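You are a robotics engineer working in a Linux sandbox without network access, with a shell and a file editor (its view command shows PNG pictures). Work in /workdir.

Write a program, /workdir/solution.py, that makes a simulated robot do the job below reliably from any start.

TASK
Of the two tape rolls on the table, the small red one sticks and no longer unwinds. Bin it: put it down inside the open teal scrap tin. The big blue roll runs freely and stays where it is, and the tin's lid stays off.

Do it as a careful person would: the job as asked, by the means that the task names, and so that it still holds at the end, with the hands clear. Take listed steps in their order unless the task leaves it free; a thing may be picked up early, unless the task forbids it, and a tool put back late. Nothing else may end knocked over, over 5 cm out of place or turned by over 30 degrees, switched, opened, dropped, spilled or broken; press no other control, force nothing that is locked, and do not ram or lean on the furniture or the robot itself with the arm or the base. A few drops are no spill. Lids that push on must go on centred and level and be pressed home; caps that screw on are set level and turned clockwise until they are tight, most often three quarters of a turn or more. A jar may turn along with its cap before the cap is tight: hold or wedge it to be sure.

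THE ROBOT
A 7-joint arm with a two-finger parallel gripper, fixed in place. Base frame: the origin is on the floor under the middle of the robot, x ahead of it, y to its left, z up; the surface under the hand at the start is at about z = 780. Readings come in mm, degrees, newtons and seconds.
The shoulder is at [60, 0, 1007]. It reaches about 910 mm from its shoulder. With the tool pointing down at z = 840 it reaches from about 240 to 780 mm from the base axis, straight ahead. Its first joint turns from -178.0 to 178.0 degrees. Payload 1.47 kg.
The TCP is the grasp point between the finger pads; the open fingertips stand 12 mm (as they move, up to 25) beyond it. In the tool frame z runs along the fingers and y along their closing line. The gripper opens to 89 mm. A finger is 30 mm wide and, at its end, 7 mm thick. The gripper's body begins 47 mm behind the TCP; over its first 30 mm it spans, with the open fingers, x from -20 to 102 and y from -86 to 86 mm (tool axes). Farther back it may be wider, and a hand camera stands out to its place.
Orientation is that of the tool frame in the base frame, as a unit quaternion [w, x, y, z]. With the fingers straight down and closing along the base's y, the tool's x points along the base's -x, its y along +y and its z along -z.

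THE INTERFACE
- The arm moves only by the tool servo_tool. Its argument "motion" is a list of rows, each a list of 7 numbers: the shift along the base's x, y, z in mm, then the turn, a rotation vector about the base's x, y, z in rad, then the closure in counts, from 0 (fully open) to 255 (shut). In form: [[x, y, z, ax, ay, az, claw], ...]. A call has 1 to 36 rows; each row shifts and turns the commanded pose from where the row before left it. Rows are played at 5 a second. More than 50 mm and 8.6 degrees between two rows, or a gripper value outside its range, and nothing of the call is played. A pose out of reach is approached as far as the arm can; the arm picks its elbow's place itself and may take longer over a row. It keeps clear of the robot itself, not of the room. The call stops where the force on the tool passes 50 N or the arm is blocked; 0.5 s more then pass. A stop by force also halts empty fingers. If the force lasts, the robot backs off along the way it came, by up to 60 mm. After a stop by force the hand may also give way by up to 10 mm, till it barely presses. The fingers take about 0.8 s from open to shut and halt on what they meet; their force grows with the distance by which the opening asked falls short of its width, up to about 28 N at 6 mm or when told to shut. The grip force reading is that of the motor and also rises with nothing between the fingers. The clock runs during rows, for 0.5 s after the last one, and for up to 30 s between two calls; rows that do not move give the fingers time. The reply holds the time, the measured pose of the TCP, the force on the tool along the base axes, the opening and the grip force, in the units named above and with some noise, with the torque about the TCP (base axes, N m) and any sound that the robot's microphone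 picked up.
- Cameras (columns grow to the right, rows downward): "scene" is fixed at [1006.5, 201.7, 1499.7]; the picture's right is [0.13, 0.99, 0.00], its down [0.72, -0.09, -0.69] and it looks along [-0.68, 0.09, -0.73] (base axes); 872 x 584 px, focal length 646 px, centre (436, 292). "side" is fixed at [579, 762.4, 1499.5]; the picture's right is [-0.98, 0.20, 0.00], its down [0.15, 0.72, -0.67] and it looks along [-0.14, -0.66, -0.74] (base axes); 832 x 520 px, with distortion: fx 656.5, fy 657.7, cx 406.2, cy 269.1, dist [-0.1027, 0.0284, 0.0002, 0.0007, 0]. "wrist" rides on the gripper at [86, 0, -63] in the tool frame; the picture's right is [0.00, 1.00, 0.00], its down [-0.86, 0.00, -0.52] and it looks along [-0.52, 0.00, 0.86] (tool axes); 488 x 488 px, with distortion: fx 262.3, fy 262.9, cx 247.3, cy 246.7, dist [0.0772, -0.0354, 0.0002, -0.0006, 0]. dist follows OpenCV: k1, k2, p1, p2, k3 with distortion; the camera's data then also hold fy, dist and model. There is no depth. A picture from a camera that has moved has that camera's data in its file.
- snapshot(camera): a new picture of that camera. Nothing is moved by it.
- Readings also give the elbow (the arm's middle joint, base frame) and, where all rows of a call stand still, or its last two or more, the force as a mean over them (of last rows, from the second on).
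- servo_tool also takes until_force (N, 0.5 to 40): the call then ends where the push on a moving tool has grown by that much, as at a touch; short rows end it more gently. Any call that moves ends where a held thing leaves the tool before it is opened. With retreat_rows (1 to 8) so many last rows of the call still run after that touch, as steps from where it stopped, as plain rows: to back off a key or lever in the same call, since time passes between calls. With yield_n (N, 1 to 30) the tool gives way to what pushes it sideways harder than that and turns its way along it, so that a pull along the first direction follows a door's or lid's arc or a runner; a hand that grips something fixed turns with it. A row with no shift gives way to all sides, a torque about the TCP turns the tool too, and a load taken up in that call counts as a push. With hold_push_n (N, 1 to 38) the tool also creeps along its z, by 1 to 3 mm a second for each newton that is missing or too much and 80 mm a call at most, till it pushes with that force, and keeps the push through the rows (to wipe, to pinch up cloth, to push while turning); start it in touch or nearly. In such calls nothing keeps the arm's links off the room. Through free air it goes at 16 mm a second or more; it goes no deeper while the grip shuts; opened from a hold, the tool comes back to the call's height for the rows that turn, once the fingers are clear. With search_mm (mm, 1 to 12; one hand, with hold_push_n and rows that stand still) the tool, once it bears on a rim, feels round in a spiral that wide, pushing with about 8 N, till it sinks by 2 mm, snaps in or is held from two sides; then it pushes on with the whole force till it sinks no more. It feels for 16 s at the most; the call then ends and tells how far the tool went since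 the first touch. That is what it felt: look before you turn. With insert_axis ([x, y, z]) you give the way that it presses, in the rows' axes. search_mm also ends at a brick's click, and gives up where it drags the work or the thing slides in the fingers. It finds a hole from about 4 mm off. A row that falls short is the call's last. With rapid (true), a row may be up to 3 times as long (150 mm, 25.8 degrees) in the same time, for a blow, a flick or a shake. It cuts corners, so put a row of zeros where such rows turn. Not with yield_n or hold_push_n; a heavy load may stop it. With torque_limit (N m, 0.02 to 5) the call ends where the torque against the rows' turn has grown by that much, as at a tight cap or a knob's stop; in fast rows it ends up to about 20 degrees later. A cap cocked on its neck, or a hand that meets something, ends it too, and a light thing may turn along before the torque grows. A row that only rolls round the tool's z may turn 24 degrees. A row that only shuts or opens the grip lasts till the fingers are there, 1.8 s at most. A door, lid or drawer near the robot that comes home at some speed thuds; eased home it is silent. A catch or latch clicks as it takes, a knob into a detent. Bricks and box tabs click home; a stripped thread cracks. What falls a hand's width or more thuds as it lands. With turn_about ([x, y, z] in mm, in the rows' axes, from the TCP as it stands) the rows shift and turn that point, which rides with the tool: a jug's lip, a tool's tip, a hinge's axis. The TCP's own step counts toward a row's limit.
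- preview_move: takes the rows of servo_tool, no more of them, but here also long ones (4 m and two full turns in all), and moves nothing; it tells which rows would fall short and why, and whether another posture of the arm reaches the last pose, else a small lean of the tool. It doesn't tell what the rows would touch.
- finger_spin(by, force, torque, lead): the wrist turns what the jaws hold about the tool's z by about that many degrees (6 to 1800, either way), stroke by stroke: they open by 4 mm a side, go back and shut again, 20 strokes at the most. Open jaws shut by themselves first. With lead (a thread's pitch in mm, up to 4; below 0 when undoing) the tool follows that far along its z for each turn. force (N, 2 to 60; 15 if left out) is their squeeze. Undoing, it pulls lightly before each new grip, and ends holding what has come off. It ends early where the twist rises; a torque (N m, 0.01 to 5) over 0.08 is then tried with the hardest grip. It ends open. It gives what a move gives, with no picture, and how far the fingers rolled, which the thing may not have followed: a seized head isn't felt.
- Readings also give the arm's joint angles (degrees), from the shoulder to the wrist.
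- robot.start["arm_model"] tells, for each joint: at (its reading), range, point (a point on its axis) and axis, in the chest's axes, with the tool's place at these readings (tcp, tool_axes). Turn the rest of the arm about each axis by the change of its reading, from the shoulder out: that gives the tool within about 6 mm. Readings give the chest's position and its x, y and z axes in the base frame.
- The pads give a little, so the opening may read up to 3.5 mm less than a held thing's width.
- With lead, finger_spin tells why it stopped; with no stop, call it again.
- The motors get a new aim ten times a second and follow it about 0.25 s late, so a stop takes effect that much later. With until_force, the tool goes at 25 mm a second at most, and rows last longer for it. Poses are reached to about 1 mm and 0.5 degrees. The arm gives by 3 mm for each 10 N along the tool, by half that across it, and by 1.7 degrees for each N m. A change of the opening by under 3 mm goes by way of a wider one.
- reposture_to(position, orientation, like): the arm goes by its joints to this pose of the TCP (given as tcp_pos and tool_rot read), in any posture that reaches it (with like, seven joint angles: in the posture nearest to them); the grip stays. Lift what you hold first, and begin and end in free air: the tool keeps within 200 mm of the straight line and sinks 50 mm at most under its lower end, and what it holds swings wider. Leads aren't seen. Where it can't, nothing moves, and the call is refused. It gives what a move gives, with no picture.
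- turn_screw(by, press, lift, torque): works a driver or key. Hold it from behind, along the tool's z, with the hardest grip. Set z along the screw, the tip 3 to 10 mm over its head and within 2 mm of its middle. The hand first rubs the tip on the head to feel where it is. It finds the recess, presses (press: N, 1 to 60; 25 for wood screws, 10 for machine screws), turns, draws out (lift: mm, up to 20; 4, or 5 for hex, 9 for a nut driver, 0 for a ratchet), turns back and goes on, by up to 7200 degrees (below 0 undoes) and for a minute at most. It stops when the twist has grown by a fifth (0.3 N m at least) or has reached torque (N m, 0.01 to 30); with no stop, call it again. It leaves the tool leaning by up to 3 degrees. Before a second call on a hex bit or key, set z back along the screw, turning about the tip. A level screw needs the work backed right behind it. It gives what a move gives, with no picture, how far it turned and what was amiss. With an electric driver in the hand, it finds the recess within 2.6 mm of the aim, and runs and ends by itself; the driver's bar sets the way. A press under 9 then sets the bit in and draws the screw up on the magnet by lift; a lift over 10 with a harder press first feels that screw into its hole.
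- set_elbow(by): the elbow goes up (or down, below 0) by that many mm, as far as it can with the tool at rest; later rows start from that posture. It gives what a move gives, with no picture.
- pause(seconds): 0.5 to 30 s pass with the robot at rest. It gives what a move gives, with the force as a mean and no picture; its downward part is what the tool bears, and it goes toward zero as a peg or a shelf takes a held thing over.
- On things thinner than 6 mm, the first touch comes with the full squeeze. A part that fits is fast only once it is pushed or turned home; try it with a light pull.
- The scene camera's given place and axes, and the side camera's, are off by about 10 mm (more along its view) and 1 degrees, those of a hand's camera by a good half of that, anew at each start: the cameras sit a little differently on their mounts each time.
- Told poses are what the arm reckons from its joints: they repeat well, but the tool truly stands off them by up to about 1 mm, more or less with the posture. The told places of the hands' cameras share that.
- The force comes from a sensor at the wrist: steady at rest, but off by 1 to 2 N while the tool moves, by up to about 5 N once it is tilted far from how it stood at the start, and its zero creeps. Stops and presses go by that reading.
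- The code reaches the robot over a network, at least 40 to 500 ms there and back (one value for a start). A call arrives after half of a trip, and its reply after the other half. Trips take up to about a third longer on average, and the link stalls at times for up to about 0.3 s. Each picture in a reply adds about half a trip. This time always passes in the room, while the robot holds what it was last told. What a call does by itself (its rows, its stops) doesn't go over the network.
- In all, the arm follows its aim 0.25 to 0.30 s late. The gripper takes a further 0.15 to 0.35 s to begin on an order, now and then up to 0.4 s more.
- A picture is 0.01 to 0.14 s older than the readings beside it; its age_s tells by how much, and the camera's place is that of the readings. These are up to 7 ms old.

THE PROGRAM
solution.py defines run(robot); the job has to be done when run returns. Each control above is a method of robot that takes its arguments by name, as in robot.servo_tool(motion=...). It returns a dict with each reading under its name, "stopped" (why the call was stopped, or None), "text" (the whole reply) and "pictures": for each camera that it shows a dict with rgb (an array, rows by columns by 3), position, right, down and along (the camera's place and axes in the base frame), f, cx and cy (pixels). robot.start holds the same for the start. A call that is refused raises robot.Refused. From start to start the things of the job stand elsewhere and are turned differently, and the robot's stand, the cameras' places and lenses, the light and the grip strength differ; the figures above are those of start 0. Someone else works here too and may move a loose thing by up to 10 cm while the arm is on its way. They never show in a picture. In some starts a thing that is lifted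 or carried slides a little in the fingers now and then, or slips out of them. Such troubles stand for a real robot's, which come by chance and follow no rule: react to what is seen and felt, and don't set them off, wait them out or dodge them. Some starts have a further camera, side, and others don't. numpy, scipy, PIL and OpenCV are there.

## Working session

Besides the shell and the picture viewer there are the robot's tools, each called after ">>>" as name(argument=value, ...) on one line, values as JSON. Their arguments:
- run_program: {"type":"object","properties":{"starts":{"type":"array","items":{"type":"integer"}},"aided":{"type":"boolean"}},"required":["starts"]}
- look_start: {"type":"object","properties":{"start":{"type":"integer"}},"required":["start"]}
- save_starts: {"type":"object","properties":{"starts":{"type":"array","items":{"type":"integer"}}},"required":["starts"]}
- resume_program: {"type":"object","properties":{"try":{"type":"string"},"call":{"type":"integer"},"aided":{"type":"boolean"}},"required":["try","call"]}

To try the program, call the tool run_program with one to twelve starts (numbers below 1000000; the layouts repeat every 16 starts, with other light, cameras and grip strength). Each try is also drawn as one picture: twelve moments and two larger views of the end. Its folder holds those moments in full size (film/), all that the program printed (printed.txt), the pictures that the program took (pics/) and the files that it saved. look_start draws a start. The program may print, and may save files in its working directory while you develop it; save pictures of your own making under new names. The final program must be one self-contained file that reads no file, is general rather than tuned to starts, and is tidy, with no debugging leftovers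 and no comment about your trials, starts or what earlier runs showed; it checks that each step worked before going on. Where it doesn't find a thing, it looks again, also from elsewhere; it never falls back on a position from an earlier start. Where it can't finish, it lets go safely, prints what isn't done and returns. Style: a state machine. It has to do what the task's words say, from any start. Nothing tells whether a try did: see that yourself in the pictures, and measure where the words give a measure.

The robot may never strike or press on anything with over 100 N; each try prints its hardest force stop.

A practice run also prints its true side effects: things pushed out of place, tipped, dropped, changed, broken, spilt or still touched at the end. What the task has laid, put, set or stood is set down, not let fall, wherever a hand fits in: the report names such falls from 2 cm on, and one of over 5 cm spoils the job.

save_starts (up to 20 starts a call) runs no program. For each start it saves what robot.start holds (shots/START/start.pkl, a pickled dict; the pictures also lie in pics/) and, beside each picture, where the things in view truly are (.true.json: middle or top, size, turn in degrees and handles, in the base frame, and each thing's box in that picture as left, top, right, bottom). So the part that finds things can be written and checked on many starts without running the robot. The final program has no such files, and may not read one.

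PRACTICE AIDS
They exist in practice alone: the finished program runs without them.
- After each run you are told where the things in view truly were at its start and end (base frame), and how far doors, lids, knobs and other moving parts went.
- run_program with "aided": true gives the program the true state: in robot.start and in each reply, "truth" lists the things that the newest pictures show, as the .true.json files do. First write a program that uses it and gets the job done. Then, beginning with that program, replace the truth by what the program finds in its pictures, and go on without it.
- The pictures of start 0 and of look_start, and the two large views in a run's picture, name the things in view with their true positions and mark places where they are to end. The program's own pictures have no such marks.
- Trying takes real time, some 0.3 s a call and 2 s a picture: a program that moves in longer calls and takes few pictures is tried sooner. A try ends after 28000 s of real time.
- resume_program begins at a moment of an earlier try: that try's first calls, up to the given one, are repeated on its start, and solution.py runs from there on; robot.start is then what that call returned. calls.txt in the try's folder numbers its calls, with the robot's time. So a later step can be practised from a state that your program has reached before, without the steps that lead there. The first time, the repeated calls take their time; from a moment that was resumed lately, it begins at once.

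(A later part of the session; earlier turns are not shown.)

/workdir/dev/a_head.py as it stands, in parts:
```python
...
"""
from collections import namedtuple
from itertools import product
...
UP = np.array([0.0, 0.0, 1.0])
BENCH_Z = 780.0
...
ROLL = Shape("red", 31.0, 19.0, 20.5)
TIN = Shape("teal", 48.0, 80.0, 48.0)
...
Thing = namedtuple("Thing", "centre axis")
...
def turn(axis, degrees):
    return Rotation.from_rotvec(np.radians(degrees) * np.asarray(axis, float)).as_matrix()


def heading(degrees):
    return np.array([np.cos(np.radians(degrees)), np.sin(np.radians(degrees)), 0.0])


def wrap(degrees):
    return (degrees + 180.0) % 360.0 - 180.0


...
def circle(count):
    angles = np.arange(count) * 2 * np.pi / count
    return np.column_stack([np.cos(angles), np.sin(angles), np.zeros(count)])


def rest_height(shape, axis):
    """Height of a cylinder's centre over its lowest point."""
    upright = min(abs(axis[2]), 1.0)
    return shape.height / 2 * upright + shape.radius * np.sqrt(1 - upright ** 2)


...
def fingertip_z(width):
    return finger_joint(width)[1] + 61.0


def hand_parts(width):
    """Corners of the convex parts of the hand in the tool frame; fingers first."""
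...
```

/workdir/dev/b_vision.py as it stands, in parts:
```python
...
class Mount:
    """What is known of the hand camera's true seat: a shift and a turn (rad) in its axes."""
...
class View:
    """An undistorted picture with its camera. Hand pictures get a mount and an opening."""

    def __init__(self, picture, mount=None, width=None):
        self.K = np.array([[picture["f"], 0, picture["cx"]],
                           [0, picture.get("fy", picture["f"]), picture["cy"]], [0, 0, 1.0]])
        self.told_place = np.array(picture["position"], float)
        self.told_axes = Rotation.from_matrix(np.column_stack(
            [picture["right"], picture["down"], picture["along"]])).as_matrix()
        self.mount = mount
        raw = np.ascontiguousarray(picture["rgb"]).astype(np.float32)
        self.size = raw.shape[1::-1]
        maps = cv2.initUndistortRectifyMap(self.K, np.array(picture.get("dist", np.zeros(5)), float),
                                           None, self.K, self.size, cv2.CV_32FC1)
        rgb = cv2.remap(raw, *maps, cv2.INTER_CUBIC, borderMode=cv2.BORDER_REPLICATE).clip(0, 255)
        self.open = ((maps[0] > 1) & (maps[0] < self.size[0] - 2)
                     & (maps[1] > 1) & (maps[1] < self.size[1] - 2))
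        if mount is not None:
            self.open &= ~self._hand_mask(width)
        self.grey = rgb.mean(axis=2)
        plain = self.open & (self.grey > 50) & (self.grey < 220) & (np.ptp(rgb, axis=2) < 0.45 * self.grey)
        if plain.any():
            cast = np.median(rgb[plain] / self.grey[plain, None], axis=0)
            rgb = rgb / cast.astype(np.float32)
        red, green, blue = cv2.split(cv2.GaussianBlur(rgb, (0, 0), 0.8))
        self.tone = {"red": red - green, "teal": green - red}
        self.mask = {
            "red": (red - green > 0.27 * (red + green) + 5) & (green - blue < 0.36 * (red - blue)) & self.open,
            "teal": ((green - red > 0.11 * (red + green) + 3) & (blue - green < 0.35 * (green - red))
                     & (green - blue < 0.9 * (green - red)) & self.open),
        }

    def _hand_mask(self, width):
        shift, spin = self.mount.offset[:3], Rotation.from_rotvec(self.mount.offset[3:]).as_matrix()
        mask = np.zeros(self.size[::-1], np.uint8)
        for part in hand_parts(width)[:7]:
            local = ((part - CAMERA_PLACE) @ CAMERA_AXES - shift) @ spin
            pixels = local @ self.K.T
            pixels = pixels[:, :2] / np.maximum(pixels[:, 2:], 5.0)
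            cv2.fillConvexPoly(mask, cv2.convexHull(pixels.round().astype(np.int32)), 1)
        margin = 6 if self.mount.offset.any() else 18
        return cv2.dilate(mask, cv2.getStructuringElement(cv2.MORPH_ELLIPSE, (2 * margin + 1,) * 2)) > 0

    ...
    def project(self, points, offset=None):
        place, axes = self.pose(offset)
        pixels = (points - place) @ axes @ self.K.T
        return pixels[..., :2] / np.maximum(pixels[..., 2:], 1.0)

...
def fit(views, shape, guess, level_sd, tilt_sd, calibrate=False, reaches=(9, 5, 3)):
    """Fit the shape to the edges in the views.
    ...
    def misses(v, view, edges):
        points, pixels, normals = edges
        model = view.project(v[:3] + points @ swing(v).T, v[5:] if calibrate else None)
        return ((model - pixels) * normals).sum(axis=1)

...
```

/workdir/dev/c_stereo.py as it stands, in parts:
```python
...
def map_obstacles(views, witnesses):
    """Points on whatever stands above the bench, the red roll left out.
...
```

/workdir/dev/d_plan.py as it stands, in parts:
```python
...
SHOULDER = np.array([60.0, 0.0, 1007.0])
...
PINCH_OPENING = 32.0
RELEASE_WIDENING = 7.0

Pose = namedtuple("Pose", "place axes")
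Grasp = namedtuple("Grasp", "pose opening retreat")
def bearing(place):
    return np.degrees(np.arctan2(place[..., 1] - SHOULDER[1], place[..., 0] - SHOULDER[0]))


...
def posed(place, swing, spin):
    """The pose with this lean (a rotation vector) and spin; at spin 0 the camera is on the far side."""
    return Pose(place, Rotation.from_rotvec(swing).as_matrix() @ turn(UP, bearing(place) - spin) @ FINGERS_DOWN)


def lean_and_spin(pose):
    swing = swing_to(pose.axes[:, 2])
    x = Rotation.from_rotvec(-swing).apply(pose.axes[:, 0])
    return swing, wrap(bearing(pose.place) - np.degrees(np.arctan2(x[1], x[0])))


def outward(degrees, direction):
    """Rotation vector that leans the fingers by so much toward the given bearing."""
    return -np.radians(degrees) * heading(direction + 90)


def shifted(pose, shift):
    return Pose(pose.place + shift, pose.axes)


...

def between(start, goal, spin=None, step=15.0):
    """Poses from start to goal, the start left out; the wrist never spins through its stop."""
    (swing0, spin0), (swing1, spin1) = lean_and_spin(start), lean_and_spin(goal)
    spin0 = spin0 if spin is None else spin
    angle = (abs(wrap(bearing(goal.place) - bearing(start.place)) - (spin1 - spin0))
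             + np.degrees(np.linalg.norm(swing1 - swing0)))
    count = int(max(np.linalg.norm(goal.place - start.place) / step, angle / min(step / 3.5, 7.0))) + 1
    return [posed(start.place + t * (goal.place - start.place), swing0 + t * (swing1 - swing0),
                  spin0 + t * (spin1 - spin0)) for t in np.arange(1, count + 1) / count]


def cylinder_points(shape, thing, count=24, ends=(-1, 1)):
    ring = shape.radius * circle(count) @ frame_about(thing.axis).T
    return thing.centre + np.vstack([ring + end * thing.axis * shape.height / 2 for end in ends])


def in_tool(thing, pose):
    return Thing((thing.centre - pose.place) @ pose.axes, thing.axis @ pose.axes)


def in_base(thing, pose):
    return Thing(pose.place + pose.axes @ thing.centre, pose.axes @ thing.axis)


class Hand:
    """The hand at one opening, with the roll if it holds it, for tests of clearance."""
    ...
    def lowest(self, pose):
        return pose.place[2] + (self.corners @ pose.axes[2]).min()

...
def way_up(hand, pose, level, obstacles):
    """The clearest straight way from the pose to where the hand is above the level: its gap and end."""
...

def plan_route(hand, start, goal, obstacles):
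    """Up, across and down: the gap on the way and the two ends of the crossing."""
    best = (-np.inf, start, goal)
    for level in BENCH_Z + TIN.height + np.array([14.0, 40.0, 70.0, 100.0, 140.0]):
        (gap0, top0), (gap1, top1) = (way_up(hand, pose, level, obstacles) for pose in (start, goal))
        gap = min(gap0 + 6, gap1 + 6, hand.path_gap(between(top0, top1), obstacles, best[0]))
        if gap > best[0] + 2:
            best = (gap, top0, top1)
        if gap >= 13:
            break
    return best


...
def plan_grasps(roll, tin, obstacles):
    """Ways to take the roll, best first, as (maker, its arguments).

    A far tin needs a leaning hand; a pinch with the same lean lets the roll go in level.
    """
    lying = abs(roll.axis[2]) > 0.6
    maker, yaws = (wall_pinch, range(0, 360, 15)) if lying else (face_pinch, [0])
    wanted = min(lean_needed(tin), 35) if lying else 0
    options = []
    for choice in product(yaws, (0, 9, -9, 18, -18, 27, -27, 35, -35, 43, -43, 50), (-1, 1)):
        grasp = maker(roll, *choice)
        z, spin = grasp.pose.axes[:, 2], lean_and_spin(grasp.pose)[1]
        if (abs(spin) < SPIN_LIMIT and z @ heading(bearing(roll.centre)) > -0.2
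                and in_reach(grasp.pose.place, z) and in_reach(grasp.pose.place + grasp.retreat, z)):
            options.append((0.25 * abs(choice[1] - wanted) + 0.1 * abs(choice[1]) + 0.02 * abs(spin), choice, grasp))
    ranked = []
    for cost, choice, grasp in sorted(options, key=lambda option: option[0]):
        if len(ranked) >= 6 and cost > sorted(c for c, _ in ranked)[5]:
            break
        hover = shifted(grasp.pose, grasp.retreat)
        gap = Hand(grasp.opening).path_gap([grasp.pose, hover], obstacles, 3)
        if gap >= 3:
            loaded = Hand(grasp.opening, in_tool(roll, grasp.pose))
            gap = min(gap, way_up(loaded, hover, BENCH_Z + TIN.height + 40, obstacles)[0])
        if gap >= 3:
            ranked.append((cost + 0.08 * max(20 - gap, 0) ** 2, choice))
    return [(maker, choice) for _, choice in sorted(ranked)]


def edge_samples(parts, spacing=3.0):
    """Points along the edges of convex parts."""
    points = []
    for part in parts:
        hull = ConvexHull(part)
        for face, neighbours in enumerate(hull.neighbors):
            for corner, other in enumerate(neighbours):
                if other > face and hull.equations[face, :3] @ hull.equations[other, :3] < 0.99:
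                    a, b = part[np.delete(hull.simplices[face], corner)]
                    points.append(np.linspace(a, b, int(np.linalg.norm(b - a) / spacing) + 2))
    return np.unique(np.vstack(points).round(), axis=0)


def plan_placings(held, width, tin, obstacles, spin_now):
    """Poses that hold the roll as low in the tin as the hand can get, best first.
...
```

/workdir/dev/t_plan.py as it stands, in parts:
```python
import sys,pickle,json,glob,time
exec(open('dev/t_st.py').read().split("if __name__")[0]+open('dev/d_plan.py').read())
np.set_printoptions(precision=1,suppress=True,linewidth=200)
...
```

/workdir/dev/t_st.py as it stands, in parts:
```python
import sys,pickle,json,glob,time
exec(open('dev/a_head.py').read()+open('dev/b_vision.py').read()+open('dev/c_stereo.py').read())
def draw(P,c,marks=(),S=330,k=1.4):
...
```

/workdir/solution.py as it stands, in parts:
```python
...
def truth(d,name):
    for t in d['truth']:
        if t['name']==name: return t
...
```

```bash
cd /workdir/dev && python3 - <<'E'
import re
s=open('b_vision.py').read()
s=s.replace('''    """An undistorted picture with its camera. Hand pictures get a mount and an opening."""

    def __init__(self, picture, mount=None, width=None):''','''    """An undistorted picture with its camera. Hand pictures get a mount and the parts that block them."""

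    def __init__(self, picture, mount=None, parts=()):''')
s=s.replace("self.open &= ~self._hand_mask(width)","self.open &= ~self._hand_mask(parts)")
s=s.replace("def _hand_mask(self, width):","def _hand_mask(self, parts):")
s=s.replace("for part in hand_parts(width)[:7]:","for part in parts:")
open('b_vision.py','w').write(s)
s=open('d_plan.py').read()
s=s.replace('''def plan_route(hand, start, goal, obstacles):
    """Up, across and down: the gap on the way and the two ends of the crossing."""
    best = (-np.inf, start, goal)
    for level in BENCH_Z + TIN.height + np.array([14.0, 40.0, 70.0, 100.0, 140.0]):''','''def plan_route(hand, start, goal, obstacles, levels):
    """Up, across and down, at the first level that is clear: the gap and the two ends of the crossing."""
    best = (-np.inf, start, goal)
    for level in levels:''')
s=s.replace('''RELEASE_WIDENING = 7.0
''','''RELEASE_WIDENING = 7.0
LEVELS = BENCH_Z + TIN.height + np.array([14.0, 40.0, 70.0, 100.0, 130.0])
''')
s=s.replace("way_up(loaded, hover, BENCH_Z + TIN.height + 40, obstacles)","way_up(loaded, hover, LEVELS[1], obstacles)")
s=s.replace('''def between(start''','''def lookout(target, spin, height=1025.0):
    """A pose high over the bench with the fingers aimed at the target."""
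    distance = np.hypot(*(target - SHOULDER)[:2])
    swing = outward(np.clip((distance - 250) / 10, 12, 35), bearing(target))
    z = posed(target, swing, 0).axes[:, 2]
    target = target - max(distance - 870, 0) * heading(bearing(target))
    return posed(target + z * (height - target[2]) / z[2], swing, spin)


def between(start''')
open('d_plan.py','w').write(s)
E
cat > e_arm.py <<'E'
# --------------------------------------------------------------------- arm

FULL_OPENING = 88.7
MM_PER_COUNT = 0.35
SHUT = 255
MAX_ROWS = 36


class Arm:
    """The robot's controls in terms of poses. Moves tell whether they arrived."""

    def __init__(self, robot):
        self.robot = robot
        self.mount = Mount()
        self.claw = 0
        self._read(robot.start)

    def _read(self, reply):
        w, x, y, z = reply["tool_rot"]
        self.pose = Pose(np.array(reply["tcp_pos"], float), Rotation.from_quat([x, y, z, w]).as_matrix())
        self.width = reply["grip_width"]
        self.elbow = np.array(reply["elbow"], float)
        self.stopped = reply["stopped"]
        last_joint = reply["joint angles"][6]
        self.spin = last_joint + wrap(lean_and_spin(self.pose)[1] - last_joint)

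    def _rows(self, goals, step):
        rows, pose, spin = [], self.pose, self.spin
        for goal in goals:
            for following in between(pose, goal, spin, step):
                rotation = Rotation.from_matrix(following.axes @ pose.axes.T).as_rotvec()
                rows.append([*map(float, following.place - pose.place), *map(float, rotation), self.claw])
                pose = following
            spin = None
        return rows

    def _play(self, rows, **guard):
        for first in range(0, len(rows), MAX_ROWS):
            self._read(self.robot.servo_tool(motion=rows[first:first + MAX_ROWS], **guard))
            if self.stopped:
                return False
        return True

    def _still(self, count):
        return [[0.0] * 6 + [self.claw]] * count

    def is_at(self, goal, distance=4.0, degrees=3.0):
        return (np.linalg.norm(goal.place - self.pose.place) < distance
                and Rotation.from_matrix(goal.axes @ self.pose.axes.T).magnitude() < np.radians(degrees))

    def can_follow(self, goals):
        step = 25.0
        while len(self._rows(goals, step)) > MAX_ROWS and step < 100:
            step *= 1.3
        rows = self._rows(goals, step)
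        return len(rows) > MAX_ROWS or "fall short" not in self.robot.preview_move(motion=rows)["text"]

    def fly(self, goal):
        """Move through free air."""
        return self._play(self._rows([goal], 25.0) + self._still(1)) and self.is_at(goal)

    def creep(self, goal, step=5.0):
        """Move slowly, and stop at a light touch."""
        if self.is_at(goal, 0.4, 0.4):
            return True
        return self._play(self._rows([goal], step), until_force=3.5) and self.is_at(goal)

    def open_to(self, width):
        self.claw = int(np.clip(round((FULL_OPENING - width) / MM_PER_COUNT), 0, SHUT))
        self._play(self._still(5))

    def shut(self):
        self.claw = SHUT
        self._play(self._still(6))

    def grips(self):
        return self.claw == SHUT and 8 < self.width < 28

    def raise_elbow(self):
        """Bring the elbow back over the arm's plane, where the wrist has its full range."""
        if abs((self.elbow - SHOULDER) @ heading(bearing(self.pose.place) + 90)) > 50:
            self._read(self.robot.set_elbow(by=200))

    def picture(self, camera="wrist"):
        return self.robot.snapshot(camera=camera)["pictures"][camera]

    def hand_view(self, picture, held=None):
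        """The view of a hand picture, without the hand and without the roll that it holds."""
        parts = hand_parts(self.width)[:7] + ([] if held is None else [cylinder_points(ROLL, held)])
        return View(picture, self.mount, parts)


E
cat > f_job.py <<'E'
# --------------------------------------------------------------------- job

class State(Enum):
    FIND = auto()
    LOOK_AROUND = auto()
    SURVEY = auto()
    APPROACH = auto()
    GRASP = auto()
    LIFT = auto()
    CARRY = auto()
    AIM = auto()
    LOWER = auto()
    RELEASE = auto()
    VERIFY = auto()
    RECOVER = auto()
    GIVE_UP = auto()
    DONE = auto()


MAX_VISITS = 24
SURVEY_SPINS = np.array([110.0, 55.0, 0.0, -55.0, -110.0])
ROLL_AXES = [UP] + [heading(degrees) for degrees in range(0, 180, 30)]
GOOD_SHARE = 0.6


class Job:
    """The state machine. Each state's method does one step, checks it and names the next state."""

    def __init__(self, robot):
        self.robot = robot
        self.arm = Arm(robot)
        self.pictures = dict(robot.start["pictures"])
        self.cameras = list(self.pictures)
        first = bearing(self.arm.pose.place)
        self.lookouts = [SHOULDER * [1, 1, 0] + 620 * heading(first + side) + BENCH_Z * UP
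                         for side in (0, 35, 70, 35, 0, -35, -70, -35, 0)]
        self.visits = Counter()
        self.trouble = "a step kept failing"
        self.tin = None
        self.roll = None
        self.held = None
        self.guess = None
        self.grasp = None
        self.choice = None
        self.placing = None
        self.entry = None
        self.misses = []
        self.failed_grasps = []
        self.witnesses = []
        self.clouds = {}

    def run(self):
        state = State.FIND
        while state is not State.DONE:
            self.visits[state] += 1
            if self.visits[state] > MAX_VISITS:
                state = State.GIVE_UP
            state = self.step(state)

    def step(self, state):
        try:
            return getattr(self, state.name.lower())()
        except self.robot.Refused as refusal:
            self.trouble = f"the robot refused a call: {refusal}"
            if state is State.GIVE_UP:
                print(f"Not done: the red roll is not in the tin; {self.trouble}.")
                return State.DONE
            return State.GIVE_UP if state is State.RECOVER else State.RECOVER

    # What is known of the bench.

    def wanted(self):
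        return (TIN, [UP]) if self.tin is None else (ROLL, ROLL_AXES)

    def clutter(self):
        """Points on everything but the tin and the red roll."""
        points = np.vstack([np.zeros((0, 3)), *self.clouds.values()])
        if self.tin is None:
            return points
        return points[~within(points, self.tin, TIN.radius + 10, TIN.height / 2 + 10)]

    def obstacles(self):
        if self.tin is None:
            return self.clutter()
        return np.vstack([self.clutter(), cylinder_points(TIN, self.tin, 72, (-0.5, 0, 0.5, 1))])

    def hand(self):
        return Hand(self.arm.width, self.held)

    def rise(self):
        """Take the hand up into free air."""
        if self.hand().lowest(self.arm.pose) > LEVELS[-2]:
            return True
        for level in LEVELS[::-1]:
            gap, top = way_up(self.hand(), self.arm.pose, level, self.obstacles())
            if gap > -20:
                return self.arm.creep(top, 10.0)
        return False

    def go_look(self, pose):
        return self.rise() and self.arm.fly(pose)

    def measure_held(self, picture):
        """Update where the roll sits in the fingers; false if it isn't seen there."""
        view = self.arm.hand_view(picture)
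        best_share, best = 0.0, None
        for tip, slide in product((0, 15, -15, 30, -30), (0, 6)):
            pivot, rotation = fingertip_z(self.arm.width) * UP - 5 * UP, turn([0, 1, 0], tip)
            guess = Thing(pivot + rotation @ (self.held.centre - pivot) + slide * UP, rotation @ self.held.axis)
            roll, shares, _ = fit([view], ROLL, in_base(guess, self.arm.pose), 20.0, 20.0, reaches=(18, 9, 5, 3))
            if shares[0] > best_share:
                best_share, best = shares[0], roll
            if best_share > 0.75:
                break
        if best_share > 0.45:
            self.held = in_tool(best, self.arm.pose)
        return best_share > 0.45

    # The states.

    def find(self):
        """Pick the likeliest place of what is wanted next: first the tin, then the roll."""
        shape, axes = self.wanted()
        pictures = self.pictures or {camera: self.arm.picture(camera) for camera in self.cameras}
        self.pictures = {}
        views = [self.arm.hand_view(picture, self.held) if camera == "wrist" else View(picture)
                 for camera, picture in pictures.items()]
        best_weight = 0.03
        self.guess = None
        for weight, thing in find(views, shape, axes):
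            weight *= 0.2 ** sum(missed is shape and np.linalg.norm(place - thing.centre) < 45
                                 for missed, place in self.misses)
            if weight > best_weight:
                best_weight, self.guess = weight, thing
        return State.LOOK_AROUND if self.guess is None else State.SURVEY

    def look_around(self):
        """Show the hand camera another part of the bench; that also uncovers what the arm hid."""
        if not self.lookouts:
            self.trouble = f"the {'tin' if self.tin is None else 'roll'} was not found"
            return State.GIVE_UP
        self.go_look(lookout(self.lookouts.pop(0), 0.0, 1100.0))
        return State.FIND

    def survey(self):
        """View the guessed place from five sides; measure the thing there and map what stands near it."""
        shape, axes = self.wanted()
        views = []
        for spin in SURVEY_SPINS * (1 if self.arm.spin > 0 else -1):
            if not self.go_look(lookout(self.guess.centre, spin)) and self.arm.stopped:
                return State.RECOVER
            views.append(self.arm.hand_view(self.arm.picture(), self.held))
        self.arm.raise_elbow()
        thing = self.measure(views, shape, axes)
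        if thing is None:
            self.misses.append((shape, self.guess.centre))
            return State.FIND
        self.witnesses = self.witnesses[-len(views):] + views
        self.clouds[shape] = map_obstacles(views, self.witnesses)
        if shape is TIN:
            self.tin = thing
            return State.FIND if self.held is None else State.CARRY
        self.roll = thing
        return State.APPROACH

    def measure(self, views, shape, axes):
        """The thing near the guess whose edges fit the views, if any. It also calibrates the hand camera."""
        for _, guess in find(views, shape, axes)[:3]:
            if np.linalg.norm(guess.centre - self.guess.centre) > 130:
                continue
            thing, shares, learnt = fit(views, shape, guess, 2.0, 1.0 if shape is TIN else 10.0, calibrate=True)
            if np.median(shares) > GOOD_SHARE + 0.1 and shares[-2:].max() > GOOD_SHARE:
                self.arm.mount.offset, self.arm.mount.weight = learnt.offset, learnt.weight
                return settled(shape, thing)
        return None

    def approach(self):
        """Choose a pinch that clears everything, and bring the fingers just over the roll."""
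        obstacles = self.obstacles()
        choices = plan_grasps(self.roll, self.tin, obstacles)
        for maker, choice in sorted(choices, key=lambda option: self.failed_grasps.count(option)):
            grasp = maker(self.roll, *choice)
            hover = shifted(grasp.pose, grasp.retreat)
            gap, *tops = plan_route(Hand(grasp.opening), self.arm.pose, hover, obstacles, LEVELS[::-1])
            if gap >= 3 and self.arm.can_follow([*tops, hover, grasp.pose]):
                break
        else:
            self.trouble = "the hand found no free way to the roll"
            return State.RECOVER
        self.choice = (maker, choice)
        self.arm.open_to(grasp.opening)
        if self.arm.creep(tops[0], 10.0) and self.arm.fly(tops[1]) and self.arm.creep(hover, 10.0):
            return State.GRASP
        self.failed_grasps.append(self.choice)
        return State.RECOVER

    def grasp_roll(self):
        pass

E
sed -i 's/^from collections import namedtuple/from collections import Counter, namedtuple\nfrom enum import Enum, auto/' a_head.py; head -20 a_head.py
```

```text
"""Put the small red tape roll down inside the open teal scrap tin.

The tin is too narrow for a hand that spans the whole roll, so the roll is
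pinched by its wall, with one finger in its hole. Lengths are in mm, angles
in degrees unless a name says otherwise.
"""
from collections import Counter, namedtuple
from enum import Enum, auto
from itertools import product

import cv2
import numpy as np
from scipy.ndimage import map_coordinates
from scipy.optimize import least_squares
from scipy.sparse import coo_matrix
from scipy.sparse.csgraph import connected_components
from scipy.spatial import ConvexHull, cKDTree
from scipy.spatial.transform import Rotation

UP = np.array([0.0, 0.0, 1.0])
```

```bash
cd /workdir/dev && cat > f_job.py <<'E'
# --------------------------------------------------------------------- job

class State(Enum):
    FIND = auto()
    LOOK_AROUND = auto()
    SURVEY = auto()
    APPROACH = auto()
    PINCH = auto()
    LIFT = auto()
    CARRY = auto()
    AIM = auto()
    LOWER = auto()
    RELEASE = auto()
    VERIFY = auto()
    RECOVER = auto()
    GIVE_UP = auto()
    DONE = auto()


MAX_VISITS = 24
SURVEY_SPINS = np.array([110.0, 55.0, 0.0, -55.0, -110.0])
ROLL_AXES = [UP] + [heading(degrees) for degrees in range(0, 180, 30)]
WIDE_REACHES = (18, 9, 5, 3)


class Job:
    """The state machine. Each state's method does one step, checks it and names the next state."""

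    def __init__(self, robot):
        self.robot = robot
        self.arm = Arm(robot)
        self.first_pictures = dict(robot.start["pictures"])
        self.cameras = list(self.first_pictures)
        ahead = bearing(self.arm.pose.place)
        self.lookouts = [SHOULDER * [1, 1, 0] + 620 * heading(ahead + side) + BENCH_Z * UP
                         for side in (0, 35, 70, 35, 0, -35, -70, -35, 0)]
        self.visits = Counter()
        self.trouble = "a step kept failing"
        self.tin = None           # in the base frame
        self.roll = None          # in the base frame, while it lies on the bench
        self.held = None          # the roll in the tool frame, while it is in the fingers
        self.guess = None         # the place to survey next
        self.choice = None        # the kind of pinch
        self.grasp = None
        self.placing = None
        self.entry = None
        self.misses = []          # places that a survey has ruled out
        self.failed_choices = []
        self.witnesses = []
        self.clouds = {}

    def run(self):
        state = State.FIND
        while state is not State.DONE:
            self.visits[state] += 1
            state = self.step(state if self.visits[state] <= MAX_VISITS else State.GIVE_UP)

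    def step(self, state):
        try:
            return getattr(self, state.name.lower())()
        except self.robot.Refused as refusal:
            self.trouble = f"the robot refused a call ({refusal})"
            if state is State.GIVE_UP:
                return State.DONE
            return State.GIVE_UP if state is State.RECOVER else State.RECOVER

    def wanted(self):
        return (TIN, [UP]) if self.tin is None else (ROLL, ROLL_AXES)

    def clutter(self):
        """Points on everything but the tin and the red roll."""
        points = np.vstack([np.zeros((0, 3)), *self.clouds.values()])
        if self.tin is None:
            return points
        offsets = points - self.tin.centre
        return points[(np.hypot(offsets[:, 0], offsets[:, 1]) > TIN.radius + 10)
                      | (offsets[:, 2] > TIN.height / 2 + 10)]

    def obstacles(self):
        if self.tin is None:
            return self.clutter()
        return np.vstack([self.clutter(), cylinder_points(TIN, self.tin, 72, (-0.5, 0, 0.5, 1))])

    def rise(self):
        """Take the hand up into free air."""
        hand = Hand(self.arm.width, self.held)
        if hand.lowest(self.arm.pose) > LEVELS[-2]:
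            return True
        for level in LEVELS[::-1]:
            gap, top = way_up(hand, self.arm.pose, level, self.obstacles())
            if gap > -20:
                return self.arm.creep(top, 10.0)
        return False

    def go_look(self, pose):
        return self.rise() and self.arm.fly(pose)

    def travel(self, tops, goal):
        return self.arm.creep(tops[0], 10.0) and self.arm.fly(tops[1]) and self.arm.creep(goal, 10.0)

    def measure(self, views, shape, axes):
        """The thing near the guess whose edges fit the views, if any. It also calibrates the hand camera."""
        for _, guess in find(views, shape, axes)[:3]:
            if np.linalg.norm(guess.centre - self.guess.centre) > 130:
                continue
            thing, shares, learnt = fit(views, shape, guess, 2.0, 1.0 if shape is TIN else 10.0, calibrate=True)
            if np.median(shares) > 0.7 and shares[-2:].max() > 0.6:
                self.arm.mount.offset, self.arm.mount.weight = learnt.offset, learnt.weight
                return Thing(thing.centre, UP) if abs(thing.axis[2]) > np.cos(np.radians(2.5)) else thing
        return None

    def measure_held(self, picture):
        """Update where the roll sits in the fingers; false if it isn't seen there."""
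        view = self.arm.hand_view(picture)
        pivot = (fingertip_z(self.arm.width) - 5) * UP
        best_share, best = 0.0, None
        for tip, slide in product((0, 15, -15, 30, -30), (0, 6)):
            rotation = turn([0, 1, 0], tip)
            guess = Thing(pivot + rotation @ (self.held.centre - pivot) + slide * UP, rotation @ self.held.axis)
            roll, shares, _ = fit([view], ROLL, in_base(guess, self.arm.pose), 20.0, 20.0, reaches=WIDE_REACHES)
            if shares[0] > best_share:
                best_share, best = shares[0], roll
            if best_share > 0.75:
                break
        if best_share > 0.45:
            self.held = in_tool(best, self.arm.pose)
        return best_share > 0.45

    def measure_tin(self, view):
        """Update the tin's place from one view; false if it isn't where it was."""
        tin, shares, _ = fit([view], TIN, self.tin, 0.3, 0.3, reaches=WIDE_REACHES)
        if shares[0] < 0.5:
            self.tin = None
        else:
            self.tin = Thing(tin.centre, UP)
        return self.tin is not None

    def find(self):
        """Pick the likeliest place of what is wanted next: first the tin, then the roll."""
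        shape, axes = self.wanted()
        pictures = self.first_pictures or {camera: self.arm.picture(camera) for camera in self.cameras}
        self.first_pictures = None
        views = [self.arm.hand_view(picture, self.held) if camera == "wrist" else View(picture)
                 for camera, picture in pictures.items()]
        best_weight, self.guess = 0.03, None
        for weight, thing in find(views, shape, axes):
            weight *= 0.2 ** sum(missed is shape and np.linalg.norm(place - thing.centre) < 45
                                 for missed, place in self.misses)
            if weight > best_weight:
                best_weight, self.guess = weight, thing
        return State.LOOK_AROUND if self.guess is None else State.SURVEY

    def look_around(self):
        """Show the hand camera another part of the bench; that also uncovers what the arm hid."""
        if not self.lookouts:
            self.trouble = f"the {'tin' if self.tin is None else 'roll'} was not found"
            return State.GIVE_UP
        self.go_look(lookout(self.lookouts.pop(0), 0.0, 1100.0))
        return State.FIND

    def survey(self):
        """View the guessed place from five sides; measure the thing there and map what stands near it."""
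        shape, axes = self.wanted()
        views = []
        for spin in SURVEY_SPINS * (1 if self.arm.spin > 0 else -1):
            if not self.go_look(lookout(self.guess.centre, spin)) and self.arm.stopped:
                return State.RECOVER
            views.append(self.arm.hand_view(self.arm.picture(), self.held))
        self.arm.raise_elbow()
        thing = self.measure(views, shape, axes)
        if thing is None:
            self.misses.append((shape, self.guess.centre))
            return State.FIND
        self.witnesses = self.witnesses[-len(views):] + views
        self.clouds[shape] = map_obstacles(views, self.witnesses)
        if shape is ROLL:
            self.roll = thing
            return State.APPROACH
        self.tin = thing
        if self.held is not None:
            return State.CARRY
        return State.VERIFY if self.visits[State.LIFT] else State.FIND

    def approach(self):
        """Choose a pinch that clears everything, and bring the fingers just over the roll."""
        obstacles = self.obstacles()
        for maker, angles in sorted(plan_grasps(self.roll, self.tin, obstacles), key=self.failed_choices.count):
            grasp = maker(self.roll, *angles)
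            hover = shifted(grasp.pose, grasp.retreat)
            gap, *tops = plan_route(Hand(grasp.opening), self.arm.pose, hover, obstacles, LEVELS[::-1])
            if gap >= 3 and self.arm.can_follow([*tops, hover, grasp.pose]):
                break
        else:
            self.trouble = "the hand found no free way to the roll"
            return State.RECOVER
        self.choice = (maker, angles)
        self.arm.open_to(grasp.opening)
        if self.travel(tops, hover):
            return State.PINCH
        self.failed_choices.append(self.choice)
        return State.RECOVER

    def pinch(self):
        """Measure the roll from close by, go down round its wall and shut the fingers."""
        view = self.arm.hand_view(self.arm.picture())
        roll, shares, _ = fit([view], ROLL, self.roll, 0.5, 1.0, reaches=WIDE_REACHES)
        if shares[0] < 0.5 or np.linalg.norm(roll.centre - self.roll.centre) > 6:
            return State.RECOVER
        self.roll = roll
        maker, angles = self.choice
        self.grasp = maker(roll, *angles)
        hover = shifted(self.grasp.pose, self.grasp.retreat)
        if self.arm.creep(hover) and self.arm.creep(self.grasp.pose, 2.5):
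            self.arm.shut()
            if self.arm.grips():
                self.held = in_tool(roll, self.arm.pose)
                return State.LIFT
            self.arm.open_to(self.grasp.opening)
        self.failed_choices.append(self.choice)
        self.arm.creep(hover)
        return State.RECOVER

    def lift(self):
        """Lift the roll a little and see how it sits in the fingers."""
        lifted = self.arm.creep(shifted(self.arm.pose, self.grasp.retreat))
        if lifted and self.arm.grips() and self.measure_held(self.arm.picture()):
            return State.CARRY
        return State.RECOVER

    def carry(self):
        """Choose how the roll goes deepest into the tin, and bring it over the rim."""
        hand, obstacles = Hand(self.arm.width, self.held), self.obstacles()
        for placing, entry in plan_placings(self.held, self.arm.width, self.tin, self.clutter(), self.arm.spin):
            gap, *tops = plan_route(hand, self.arm.pose, entry, obstacles, LEVELS)
            if gap >= 3 and self.arm.can_follow([*tops, entry, placing]):
                break
        else:
            self.trouble = "the hand found no free way into the tin"
            return State.GIVE_UP
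        self.placing, self.entry = placing, entry
        return State.AIM if self.travel(tops, entry) and self.arm.grips() else State.RECOVER

    def aim(self):
        """Measure the roll and the tin once more, and correct for what has shifted."""
        held, tin, picture = self.held, self.tin, self.arm.picture()
        if not self.measure_held(picture):
            return State.RECOVER
        if not self.measure_tin(self.arm.hand_view(picture, self.held)):
            return State.FIND
        slid = np.linalg.norm(self.held.centre - held.centre) + ROLL.radius * np.linalg.norm(
            np.cross(self.held.axis, held.axis))
        moved = (self.tin.centre - tin.centre) * [1, 1, 0]
        if slid > 2.5 or np.linalg.norm(moved) > 6:
            return State.CARRY
        self.placing, self.entry = shifted(self.placing, moved), shifted(self.entry, moved)
        return State.LOWER if self.arm.creep(self.entry) else State.RECOVER

    def lower(self):
        """Take the roll down into the tin; a touch well above the planned depth sends it back up."""
        self.arm.creep(self.placing, 3.0)
        if not self.arm.grips():
            return State.RECOVER
        if self.arm.pose.place[2] - self.placing.place[2] > 8:
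            return State.AIM if self.arm.creep(self.entry) else State.RECOVER
        if self.arm.stopped:
            self.arm.creep(shifted(self.arm.pose, 2 * UP))
        return State.RELEASE

    def release(self):
        """Open no wider than the rim allows, and draw the fingers straight up."""
        self.arm.open_to(self.arm.width + RELEASE_WIDENING)
        self.arm.creep(shifted(self.arm.pose, 5 * UP), 2.5)
        self.arm.open_to(max(PINCH_OPENING, self.arm.width))
        self.arm.creep(self.entry)
        self.held = None
        return State.VERIFY

    def verify(self):
        """With the hand open and clear, look into the tin."""
        if not self.rise():
            return State.RECOVER
        self.arm.open_to(FULL_OPENING)
        self.arm.fly(lookout(self.tin.centre, 0.0))
        view = self.arm.hand_view(self.arm.picture())
        if self.measure_tin(view) and red_area_inside(view, self.tin) > 500:
            print("Done: the red roll lies in the tin.")
            return State.DONE
        return State.FIND

    def recover(self):
        """After a touch, a slip or a surprise: go up, and take stock."""
        if self.held is not None and self.arm.grips():
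            self.rise()
            return State.FIND if self.tin is None else State.CARRY
        had_roll, self.held, self.roll = self.held is not None, None, None
        self.rise()
        self.arm.open_to(FULL_OPENING)
        return State.VERIFY if had_roll and self.tin is not None else State.FIND

    def give_up(self):
        """Put the roll back where it was taken, if it is held, and clear the hand."""
        print(f"Not done: the red roll is not in the tin, because {self.trouble}.")
        if self.held is not None and self.arm.grips():
            hover = shifted(self.grasp.pose, self.grasp.retreat)
            _, *tops = plan_route(Hand(self.arm.width, self.held), self.arm.pose, hover, self.obstacles(), LEVELS)
            self.travel(tops, hover)
            self.arm.creep(shifted(self.arm.pose, -(self.arm.pose.place[2] - BENCH_Z) * UP), 3.0)
            self.arm.open_to(self.grasp.opening)
        self.held = None
        self.rise()
        return State.DONE


def run(robot):
    Job(robot).run()
E
cat >> b_vision.py <<'E'

def red_area_inside(view, tin):
    """How many square mm of red the view shows through the tin's mouth."""
    mouth = np.zeros(view.open.shape, np.uint8)
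    rim = tin.centre + TIN.height / 2 * UP + (TIN.radius - TIN_WALL) * circle(36)
    cv2.fillConvexPoly(mouth, view.project(rim).round().astype(np.int32), 1)
    distance = np.linalg.norm(tin.centre - (TIN.height / 2 - ROLL.height) * UP - view.pose()[0])
    return (view.mask["red"] & (mouth > 0)).sum() * (distance / view.K[0, 0]) ** 2


E
cat > z_debug.py <<'E'


# ---- development only
import pickle as _pk, time as _time, traceback as _tb
np.set_printoptions(precision=1, suppress=True, linewidth=220)
_L = []
def _log(*a):
    _L.append(' '.join(str(x) for x in a))
class _Spy:
    def __init__(s, r):
        s.r = r; s.start = r.start; s.Refused = r.Refused; s.n = 0; s.truth = {}; s.shots = []; s.last = r.start
    def __getattr__(s, name):
        f = getattr(s.r, name)
        def g(**k):
            q = f(**k); s.n += 1
            for t in q.get('truth', []) or []: s.truth[t['name']] = t
            if name == 'snapshot':
                tr = [(t['name'][:5], t['centre'], t['tilt']) for t in q.get('truth', []) if t['name'] in ('insulating tape', 'scrap tin')]
                _log('  #%d snap' % s.n, k['camera'], tr)
                if k['camera'] == 'wrist':
                    s.shots.append((s.n, s.state, q['pictures']['wrist'], {a: s.last[a] for a in ('tcp_pos', 'tool_rot', 'grip_width')}, q.get('truth')))
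            elif name == 'preview_move':
                _log('  #%d preview' % s.n, q['text'][:200])
            else:
                s.last = q
                _log('  #%d %s' % (s.n, name[:5]), len(k.get('motion', [])), 'G' if 'until_force' in k else '-', 't', q['time'], q['tcp_pos'], 'F', q['contact_force'], 'w', q['grip_width'], q['grasp_force'],
                     'j', np.round(q['joint angles']).astype(int), q['stopped'] or '', [l for l in q['text'].split('\n') if 'sound' in l or 'hear' in l] or '')
            return q
        return g
_fit = fit
def fit(views, shape, guess, *a, **k):
    r = _fit(views, shape, guess, *a, **k)
    _log('   fit', shape.colour, r[0].centre, 'd', r[0].centre - guess.centre, 'ax', np.round(r[0].axis * 100).astype(int), 'sh', np.round(r[1] * 100).astype(int), (r[2].offset * [1, 1, 1, 57, 57, 57]) if k.get('calibrate') else '')
    return r
_area = red_area_inside
def red_area_inside(v, t):
    a = _area(v, t); _log('   red area', round(a)); return a
class _Job(Job):
    def step(s, state):
        s.robot.state = state.name; t0 = _time.process_time()
        _log(state.name); s.trace.append(state.name[:4].lower())
        nxt = Job.step(s, state)
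        if state is State.FIND and s.guess: _log('   guess', s.guess.centre)
        if state is State.APPROACH and s.choice: _log('   choice', s.choice[0].__name__, s.choice[1])
        if state is State.CARRY and s.placing:
            b = in_base(s.held, s.placing); sw, sp = lean_and_spin(s.placing)
            m = 'lean %.0f spin %.0f' % (np.degrees(np.linalg.norm(sw)), sp), 'roll', b.centre - s.tin.centre + [0, 0, 26.5], 'slope %.0f low %.1f' % (np.degrees(np.arccos(abs(b.axis[2]))), b.centre[2] - rest_height(ROLL, b.axis) - 784)
            _log('   placing', *m); s.note = (s.choice[1], *m)
        if s.held is not None and state in (State.PINCH, State.LIFT, State.AIM): _log('   held', s.held.centre, np.round(s.held.axis * 100))
        _log('   cpu %.1f' % (_time.process_time() - t0))
        return nxt
def run(robot):
    spy = _Spy(robot); job = _Job(spy); job.trace = []; job.note = ()
    if 'SETUP' in globals(): SETUP(job)
    try:
        job.run()
    except Exception:
        _log(_tb.format_exc()); print(_tb.format_exc()[-600:])
    print(' '.join(job.trace), *job.note)
    open('log.txt', 'w').write('\n'.join(_L) + '\n')
    _pk.dump(dict(shots=spy.shots, clouds={k.colour: v for k, v in job.clouds.items()}, mount=job.arm.mount.offset), open('shots.pkl', 'wb'))
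E
cat > build.sh <<'E'
#!/bin/bash
cd /workdir/dev
python3 - "$@" <<'P'
import sys
parts=['a_head','b_vision','c_stereo','d_plan','e_arm','f_job']
s='\n\n\n'.join(open(p+'.py').read().strip('\n') for p in parts)+'\n'
open('/workdir/dev/clean.py','w').write(s)
for extra in sys.argv[1:]: s+=open(extra+'.py').read()
open('/workdir/solution.py','w').write(s)
compile(s,'solution','exec')
P
E
chmod +x build.sh; ./build.sh z_debug; wc -l ../solution.py
```

```text
1166 ../solution.py
```

>>> run_program(starts=[2,6], aided=true)

```text
start 2: the program ran to its end; ended at 1206 s after 508 calls; force stops 0; side effects: none; picture: runs/008_start2/film.png
truly, at the start (base frame, mm): insulating tape middle [683.0, 316.0, 789.0], turned 42.0 degrees; scrap tin middle [480.0, 339.0, 820.0], turned -38.0 degrees
truly, at the end (base frame, mm): insulating tape middle [683.0, 316.0, 789.0], turned 42.0 degrees; scrap tin middle [480.0, 339.0, 820.0], turned -38.0 degrees; masking tape middle [771.0, 121.0, 792.0], turned -45.0 degrees; pusher back button middle [947.0, 269.0, 832.0], slid to -0.0 (shut 0.0, open 5.0); lid middle [431.0, 531.0, 802.0], turned -45.0 degrees; stack press button middle [986.0, 230.0, 832.0], slid to -0.0 (shut 0.0, open 5.0); cell call button middle [1025.0, 191.0, 832.0], slid to -0.0 (shut 0.0, open 5.0)
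truly, parts that move: pusher back button slides from 0 (shut) to 5 (open) mm: -0 at the start, -0 to -0 on the way, -0 at the end; stack press button slides from 0 (shut) to 5 (open) mm: -0 at the start, -0 to -0 on the way, -0 at the end; cell call button slides from 0 (shut) to 5 (open) mm: -0 at the start, -0 to -0 on the way, -0 at the end; clamp switch turns from -45 (shut) to 45 (open) degrees: -45 at the start, -45 to -45 on the way, -45 at the end; middle cupboard right door turns from 0 (shut) to 110 (open) degrees: 0 at the start, 0 to 0 on the way, 0 at the end
Not done: the red roll is not in the tin, because a step kept failing.
find surv find surv appr pinc reco find surv appr pinc reco find surv appr pinc reco find surv appr pinc reco find surv appr pinc reco find surv appr pinc reco find surv appr pinc reco find surv appr pinc reco find surv appr pinc reco find surv appr pinc reco find surv appr pinc reco find surv appr pinc reco find surv appr pinc reco find surv appr pinc reco find surv appr pinc reco find surv appr pinc reco find surv appr pinc reco find surv appr pinc reco find surv appr pinc reco find surv appr pinc reco find surv appr pinc reco find surv appr pinc reco find surv appr pinc reco give

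start 6: the program ran to its end; ended at 1136 s after 508 calls; force stops 0; side effects: none; picture: runs/008_start6/film.png
truly, at the start (base frame, mm): insulating tape middle [723.0, 279.0, 789.0], turned -174.0 degrees; scrap tin middle [584.0, 355.0, 820.0], turned -123.0 degrees
truly, at the end (base frame, mm): insulating tape middle [642.0, 265.0, 789.0], turned -172.0 degrees; scrap tin middle [584.0, 355.0, 820.0], turned -123.0 degrees; masking tape middle [871.0, 147.0, 792.0], turned -45.0 degrees; pusher back button middle [947.0, 340.0, 832.0], slid to -0.0 (shut 0.0, open 5.0)
truly, parts that move: pusher back button slides from 0 (shut) to 5 (open) mm: -0 at the start, -0 to -0 on the way, -0 at the end; stack press button slides from 0 (shut) to 5 (open) mm: -0 at the start, -0 to -0 on the way, -0 at the end; cell call button slides from 0 (shut) to 5 (open) mm: -0 at the start, -0 to -0 on the way, -0 at the end; clamp switch turns from -45 (shut) to 45 (open) degrees: -45 at the start, -45 to -45 on the way, -45 at the end; middle cupboard right door turns from 0 (shut) to 110 (open) degrees: 0 at the start, 0 to 0 on the way, 0 at the end
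Not done: the red roll is not in the tin, because a step kept failing.
find surv find surv appr pinc reco find surv appr pinc reco find surv appr pinc reco find surv appr pinc reco find surv appr pinc reco find surv appr pinc reco find surv appr pinc reco find surv appr pinc reco find surv appr pinc reco find surv appr pinc reco find surv appr pinc reco find surv appr pinc reco find surv appr pinc reco find surv appr pinc reco find surv appr pinc reco find surv appr pinc reco find surv appr pinc reco find surv appr pinc reco find surv appr pinc reco find surv appr pinc reco find surv appr pinc reco find surv appr pinc reco find surv appr pinc reco give
```

```bash
cd /workdir; sed -n 1,72p runs/008_start2/log.txt | cut -c1-230; grep -A3 PINCH runs/008_start6/log.txt | grep fit | head -5
```

```text
FIND
   guess [457.4 346.8 820. ]
   cpu 0.3
SURVEY
  #1 servo 11 - t 3.3 [375.8, 276.6, 1024.5] F [0.4, -0.2, -0.1] w 88.9 0.2 j [ 74 -36 -30 145 -29  41 -88]  
  #2 snap wrist [('insul', [683.0, 316.0, 789.0], 0), ('scrap', [480.0, 339.0, 820.0], 0)]
  #3 servo 9 - t 6.3 [376.4, 275.3, 1025.3] F [0.1, -0.2, 0.1] w 88.9 0.1 j [ 63 -33 -20 146 -19  39 -41]  
  #4 snap wrist [('insul', [683.0, 316.0, 789.0], 0), ('scrap', [480.0, 339.0, 820.0], 0)]
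  #5 servo 9 - t 9.2 [376.6, 276.4, 1025.6] F [0.1, 0.0, -0.1] w 88.9 0.1 j [ 52 -31 -10 146  -9  37   7]  
  #6 snap wrist [('insul', [683.0, 316.0, 789.0], 0), ('scrap', [480.0, 339.0, 820.0], 0)]
  #7 servo 9 - t 12.2 [375.4, 275.7, 1024.9] F [0.0, 0.0, 0.1] w 88.9 0.0 j [ 40 -31   2 146   2  37  54]  
  #8 snap wrist [('insul', [683.0, 316.0, 789.0], 0), ('scrap', [480.0, 339.0, 820.0], 0)]
  #9 servo 9 - t 15.1 [376.4, 275.2, 1025.6] F [0.5, -0.1, 0.1] w 88.9 0.0 j [ 28 -32  12 146  11  38 102]  
  #10 snap wrist [('insul', [683.0, 316.0, 789.0], 0), ('scrap', [480.0, 339.0, 820.0], 0)]
   fit teal [480.8 339.  819.4] d [ 3.5  5.4 -0.6] ax [  0  -1 100] sh [94 95 91 94 95] [ 0.9 -1.1 -5.1  0.1  0.7  0.3]
   cpu 4.3
FIND
  #11 snap scene [('insul', [683.0, 316.0, 789.0], 0), ('scrap', [480.0, 339.0, 820.0], 0)]
  #12 snap wrist [('insul', [683.0, 316.0, 789.0], 0), ('scrap', [480.0, 339.0, 820.0], 0)]
  #13 snap side [('insul', [683.0, 316.0, 789.0], 0), ('scrap', [480.0, 339.0, 820.0], 0)]
   guess [687.5 314.2 789.5]
   cpu 0.3
SURVEY
  #14 servo 8 - t 22.0 [540.1, 240.1, 1023.6] F [0.0, 0.0, 0.5] w 88.9 0.1 j [ 15 -10  11 132   4  22 107]  
  #15 snap wrist [('insul', [683.0, 316.0, 789.0], 0), ('scrap', [480.0, 339.0, 820.0], 0)]
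  #16 servo 9 - t 24.9 [540.4, 240.3, 1025.7] F [0.2, 0.0, 0.3] w 88.9 0.1 j [ 22 -10   4 132   2  22  54]  
  #17 snap wrist [('insul', [683.0, 316.0, 789.0], 0), ('scrap', [480.0, 339.0, 820.0], 0)]
  #18 servo 9 - t 27.8 [540.5, 240.3, 1025.8] F [0.0, -0.2, 0.2] w 88.9 0.1 j [ 29 -10  -2 132  -1  22   0]  
  #19 snap wrist [('insul', [683.0, 316.0, 789.0], 0), ('scrap', [480.0, 339.0, 820.0], 0)]
  #20 servo 9 - t 30.8 [538.9, 240.4, 1024.6] F [0.0, -0.2, 0.1] w 88.9 0.0 j [ 35 -10  -8 133  -4  22 -52]  
  #21 snap wrist [('insul', [683.0, 316.0, 789.0], 0), ('scrap', [480.0, 339.0, 820.0], 0)]
  #22 servo 9 - t 33.7 [540.4, 240.2, 1024.9] F [0.2, -0.3, -0.1] w 88.9 0.0 j [  42  -10  -16  132   -6   23 -106]  
  #23 snap wrist [('insul', [683.0, 316.0, 789.0], 0), ('scrap', [480.0, 339.0, 820.0], 0)]
   fit red [684.4 315.8 788.6] d [ 1.7  0.2 -0.9] ax [  0   0 100] sh [99 97 86 97 99] [ 0.7 -1.4 -6.  -0.1  0.7  0.4]
   cpu 4.2
APPROACH
  #24 preview every row is in reach
  #25 servo 5 - t 40.2 [540.3, 240.3, 1024.8] F [0.2, -0.1, 0.0] w 32.8 0.0 j [  42  -10  -16  132   -6   23 -106]  
  #26 servo 1 G t 41.1 [540.3, 240.3, 1024.8] F [0.0, 0.0, 0.0] w 32.8 0.1 j [  42  -10  -16  132   -6   23 -106]  
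  #27 servo 26 - t 47.0 [640.0, 275.7, 1014.4] F [0.0, 0.0, 0.0] w 32.8 0.1 j [ 39  39 -24  56  15  87  18]  
  #28 servo 19 G t 55.2 [683.1, 295.9, 834.4] F [0.1, 0.2, 0.2] w 32.8 0.1 j [ 37  56 -22  58  20  69  17]  
   choice wall_pinch (0, 0, 1)
   cpu 0.1
PINCH
  #29 snap wrist [('insul', [683.0, 316.0, 789.0], 0), ('scrap', [480.0, 339.0, 820.0], 0)]
   fit red [680.6 315.4 789.2] d [-3.8 -0.3  0.6] ax [  0   1 100] sh [38] 
   cpu 0.1
RECOVER
  #30 servo 19 G t 63.8 [640.0, 274.9, 1015.4] F [0.0, -0.1, 0.0] w 32.8 0.1 j [ 38  38 -24  57  14  86  19]  
  #31 servo 5 - t 66.3 [640.0, 274.9, 1015.1] F [-0.1, -0.1, 0.0] w 88.9 0.1 j [ 38  38 -24  57  14  86  19]  
   cpu 0.0
FIND
  #32 snap scene [('insul', [683.0, 316.0, 789.0], 0), ('scrap', [480.0, 339.0, 820.0], 0)]
  #33 snap wrist [('insul', [683.0, 316.0, 789.0], 0), ('scrap', [480.0, 339.0, 820.0], 0)]
  #34 snap side [('insul', [683.0, 316.0, 789.0], 0), ('scrap', [480.0, 339.0, 820.0], 0)]
   guess [684.1 315.9 789.5]
   cpu 0.3
SURVEY
  #35 servo 18 - t 72.1 [535.9, 241.2, 1025.8] F [0.4, 0.0, 0.2] w 88.9 0.0 j [ 57 -12 -30 133 -13  23 119]  
  #36 snap wrist [('insul', [683.0, 316.0, 789.0], 0), ('scrap', [480.0, 339.0, 820.0], 0)]
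  #37 servo 9 - t 75.0 [537.3, 240.8, 1023.9] F [-0.1, 0.1, 0.2] w 88.9 0.1 j [ 67 -13 -40 132 -19  23  69]  
  #38 snap wrist [('insul', [683.0, 316.0, 789.0], 0), ('scrap', [480.0, 339.0, 820.0], 0)]
  #39 servo 9 - t 77.9 [538.1, 241.8, 1025.8] F [0.1, -0.1, 0.2] w 88.9 0.1 j [ 78 -15 -50 132 -26  25  19]  
  #40 snap wrist [('insul', [683.0, 316.0, 789.0], 0), ('scrap', [480.0, 339.0, 820.0], 0)]
  #41 servo 9 - t 80.8 [536.3, 241.1, 1024.6] F [0.1, 0.0, 0.0] w 88.9 0.1 j [ 89 -20 -60 131 -36  28 -29]  
  #42 snap wrist [('insul', [683.0, 316.0, 789.0], 0), ('scrap', [480.0, 339.0, 820.0], 0)]
  #43 servo 9 - t 83.7 [537.0, 241.5, 1024.8] F [0.2, 0.2, 0.4] w 88.9 0.0 j [ 98 -26 -67 130 -48  32 -76]  
  #44 snap wrist [('insul', [683.0, 316.0, 789.0], 0), ('scrap', [480.0, 339.0, 820.0], 0)]
  #45 set_e 0 - t 85.6 [537.2, 241.1, 1024.6] F [0.0, 0.2, 0.3] w 88.9 0.1 j [ 63 -12 -36 133 -16  23 -98]  
   fit red [684.2 315.7 788.5] d [ 2.1  0.4 -1. ] ax [ -1   0 100] sh [100  94  86  97  98] [ 0.6 -1.5 -6.4 -0.1  0.7  0.4]
   cpu 4.2
APPROACH
   fit red [723.1 279.7 788. ] d [0. 0. 0.] ax [  0   0 100] sh [0] 
   fit red [638.1 266.2 789. ] d [-4.1  1.2  0.5] ax [  0   1 100] sh [38] 
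   fit red [638.  266.1 788.7] d [-4.   1.2  0.4] ax [  0   1 100] sh [39] 
   fit red [638.3 266.  789.5] d [-3.3  1.3  0.4] ax [  0   1 100] sh [38] 
   fit red [638.2 266.  789.6] d [-3.4  1.3  0.4] ax [  0   1 100] sh [40] 
```

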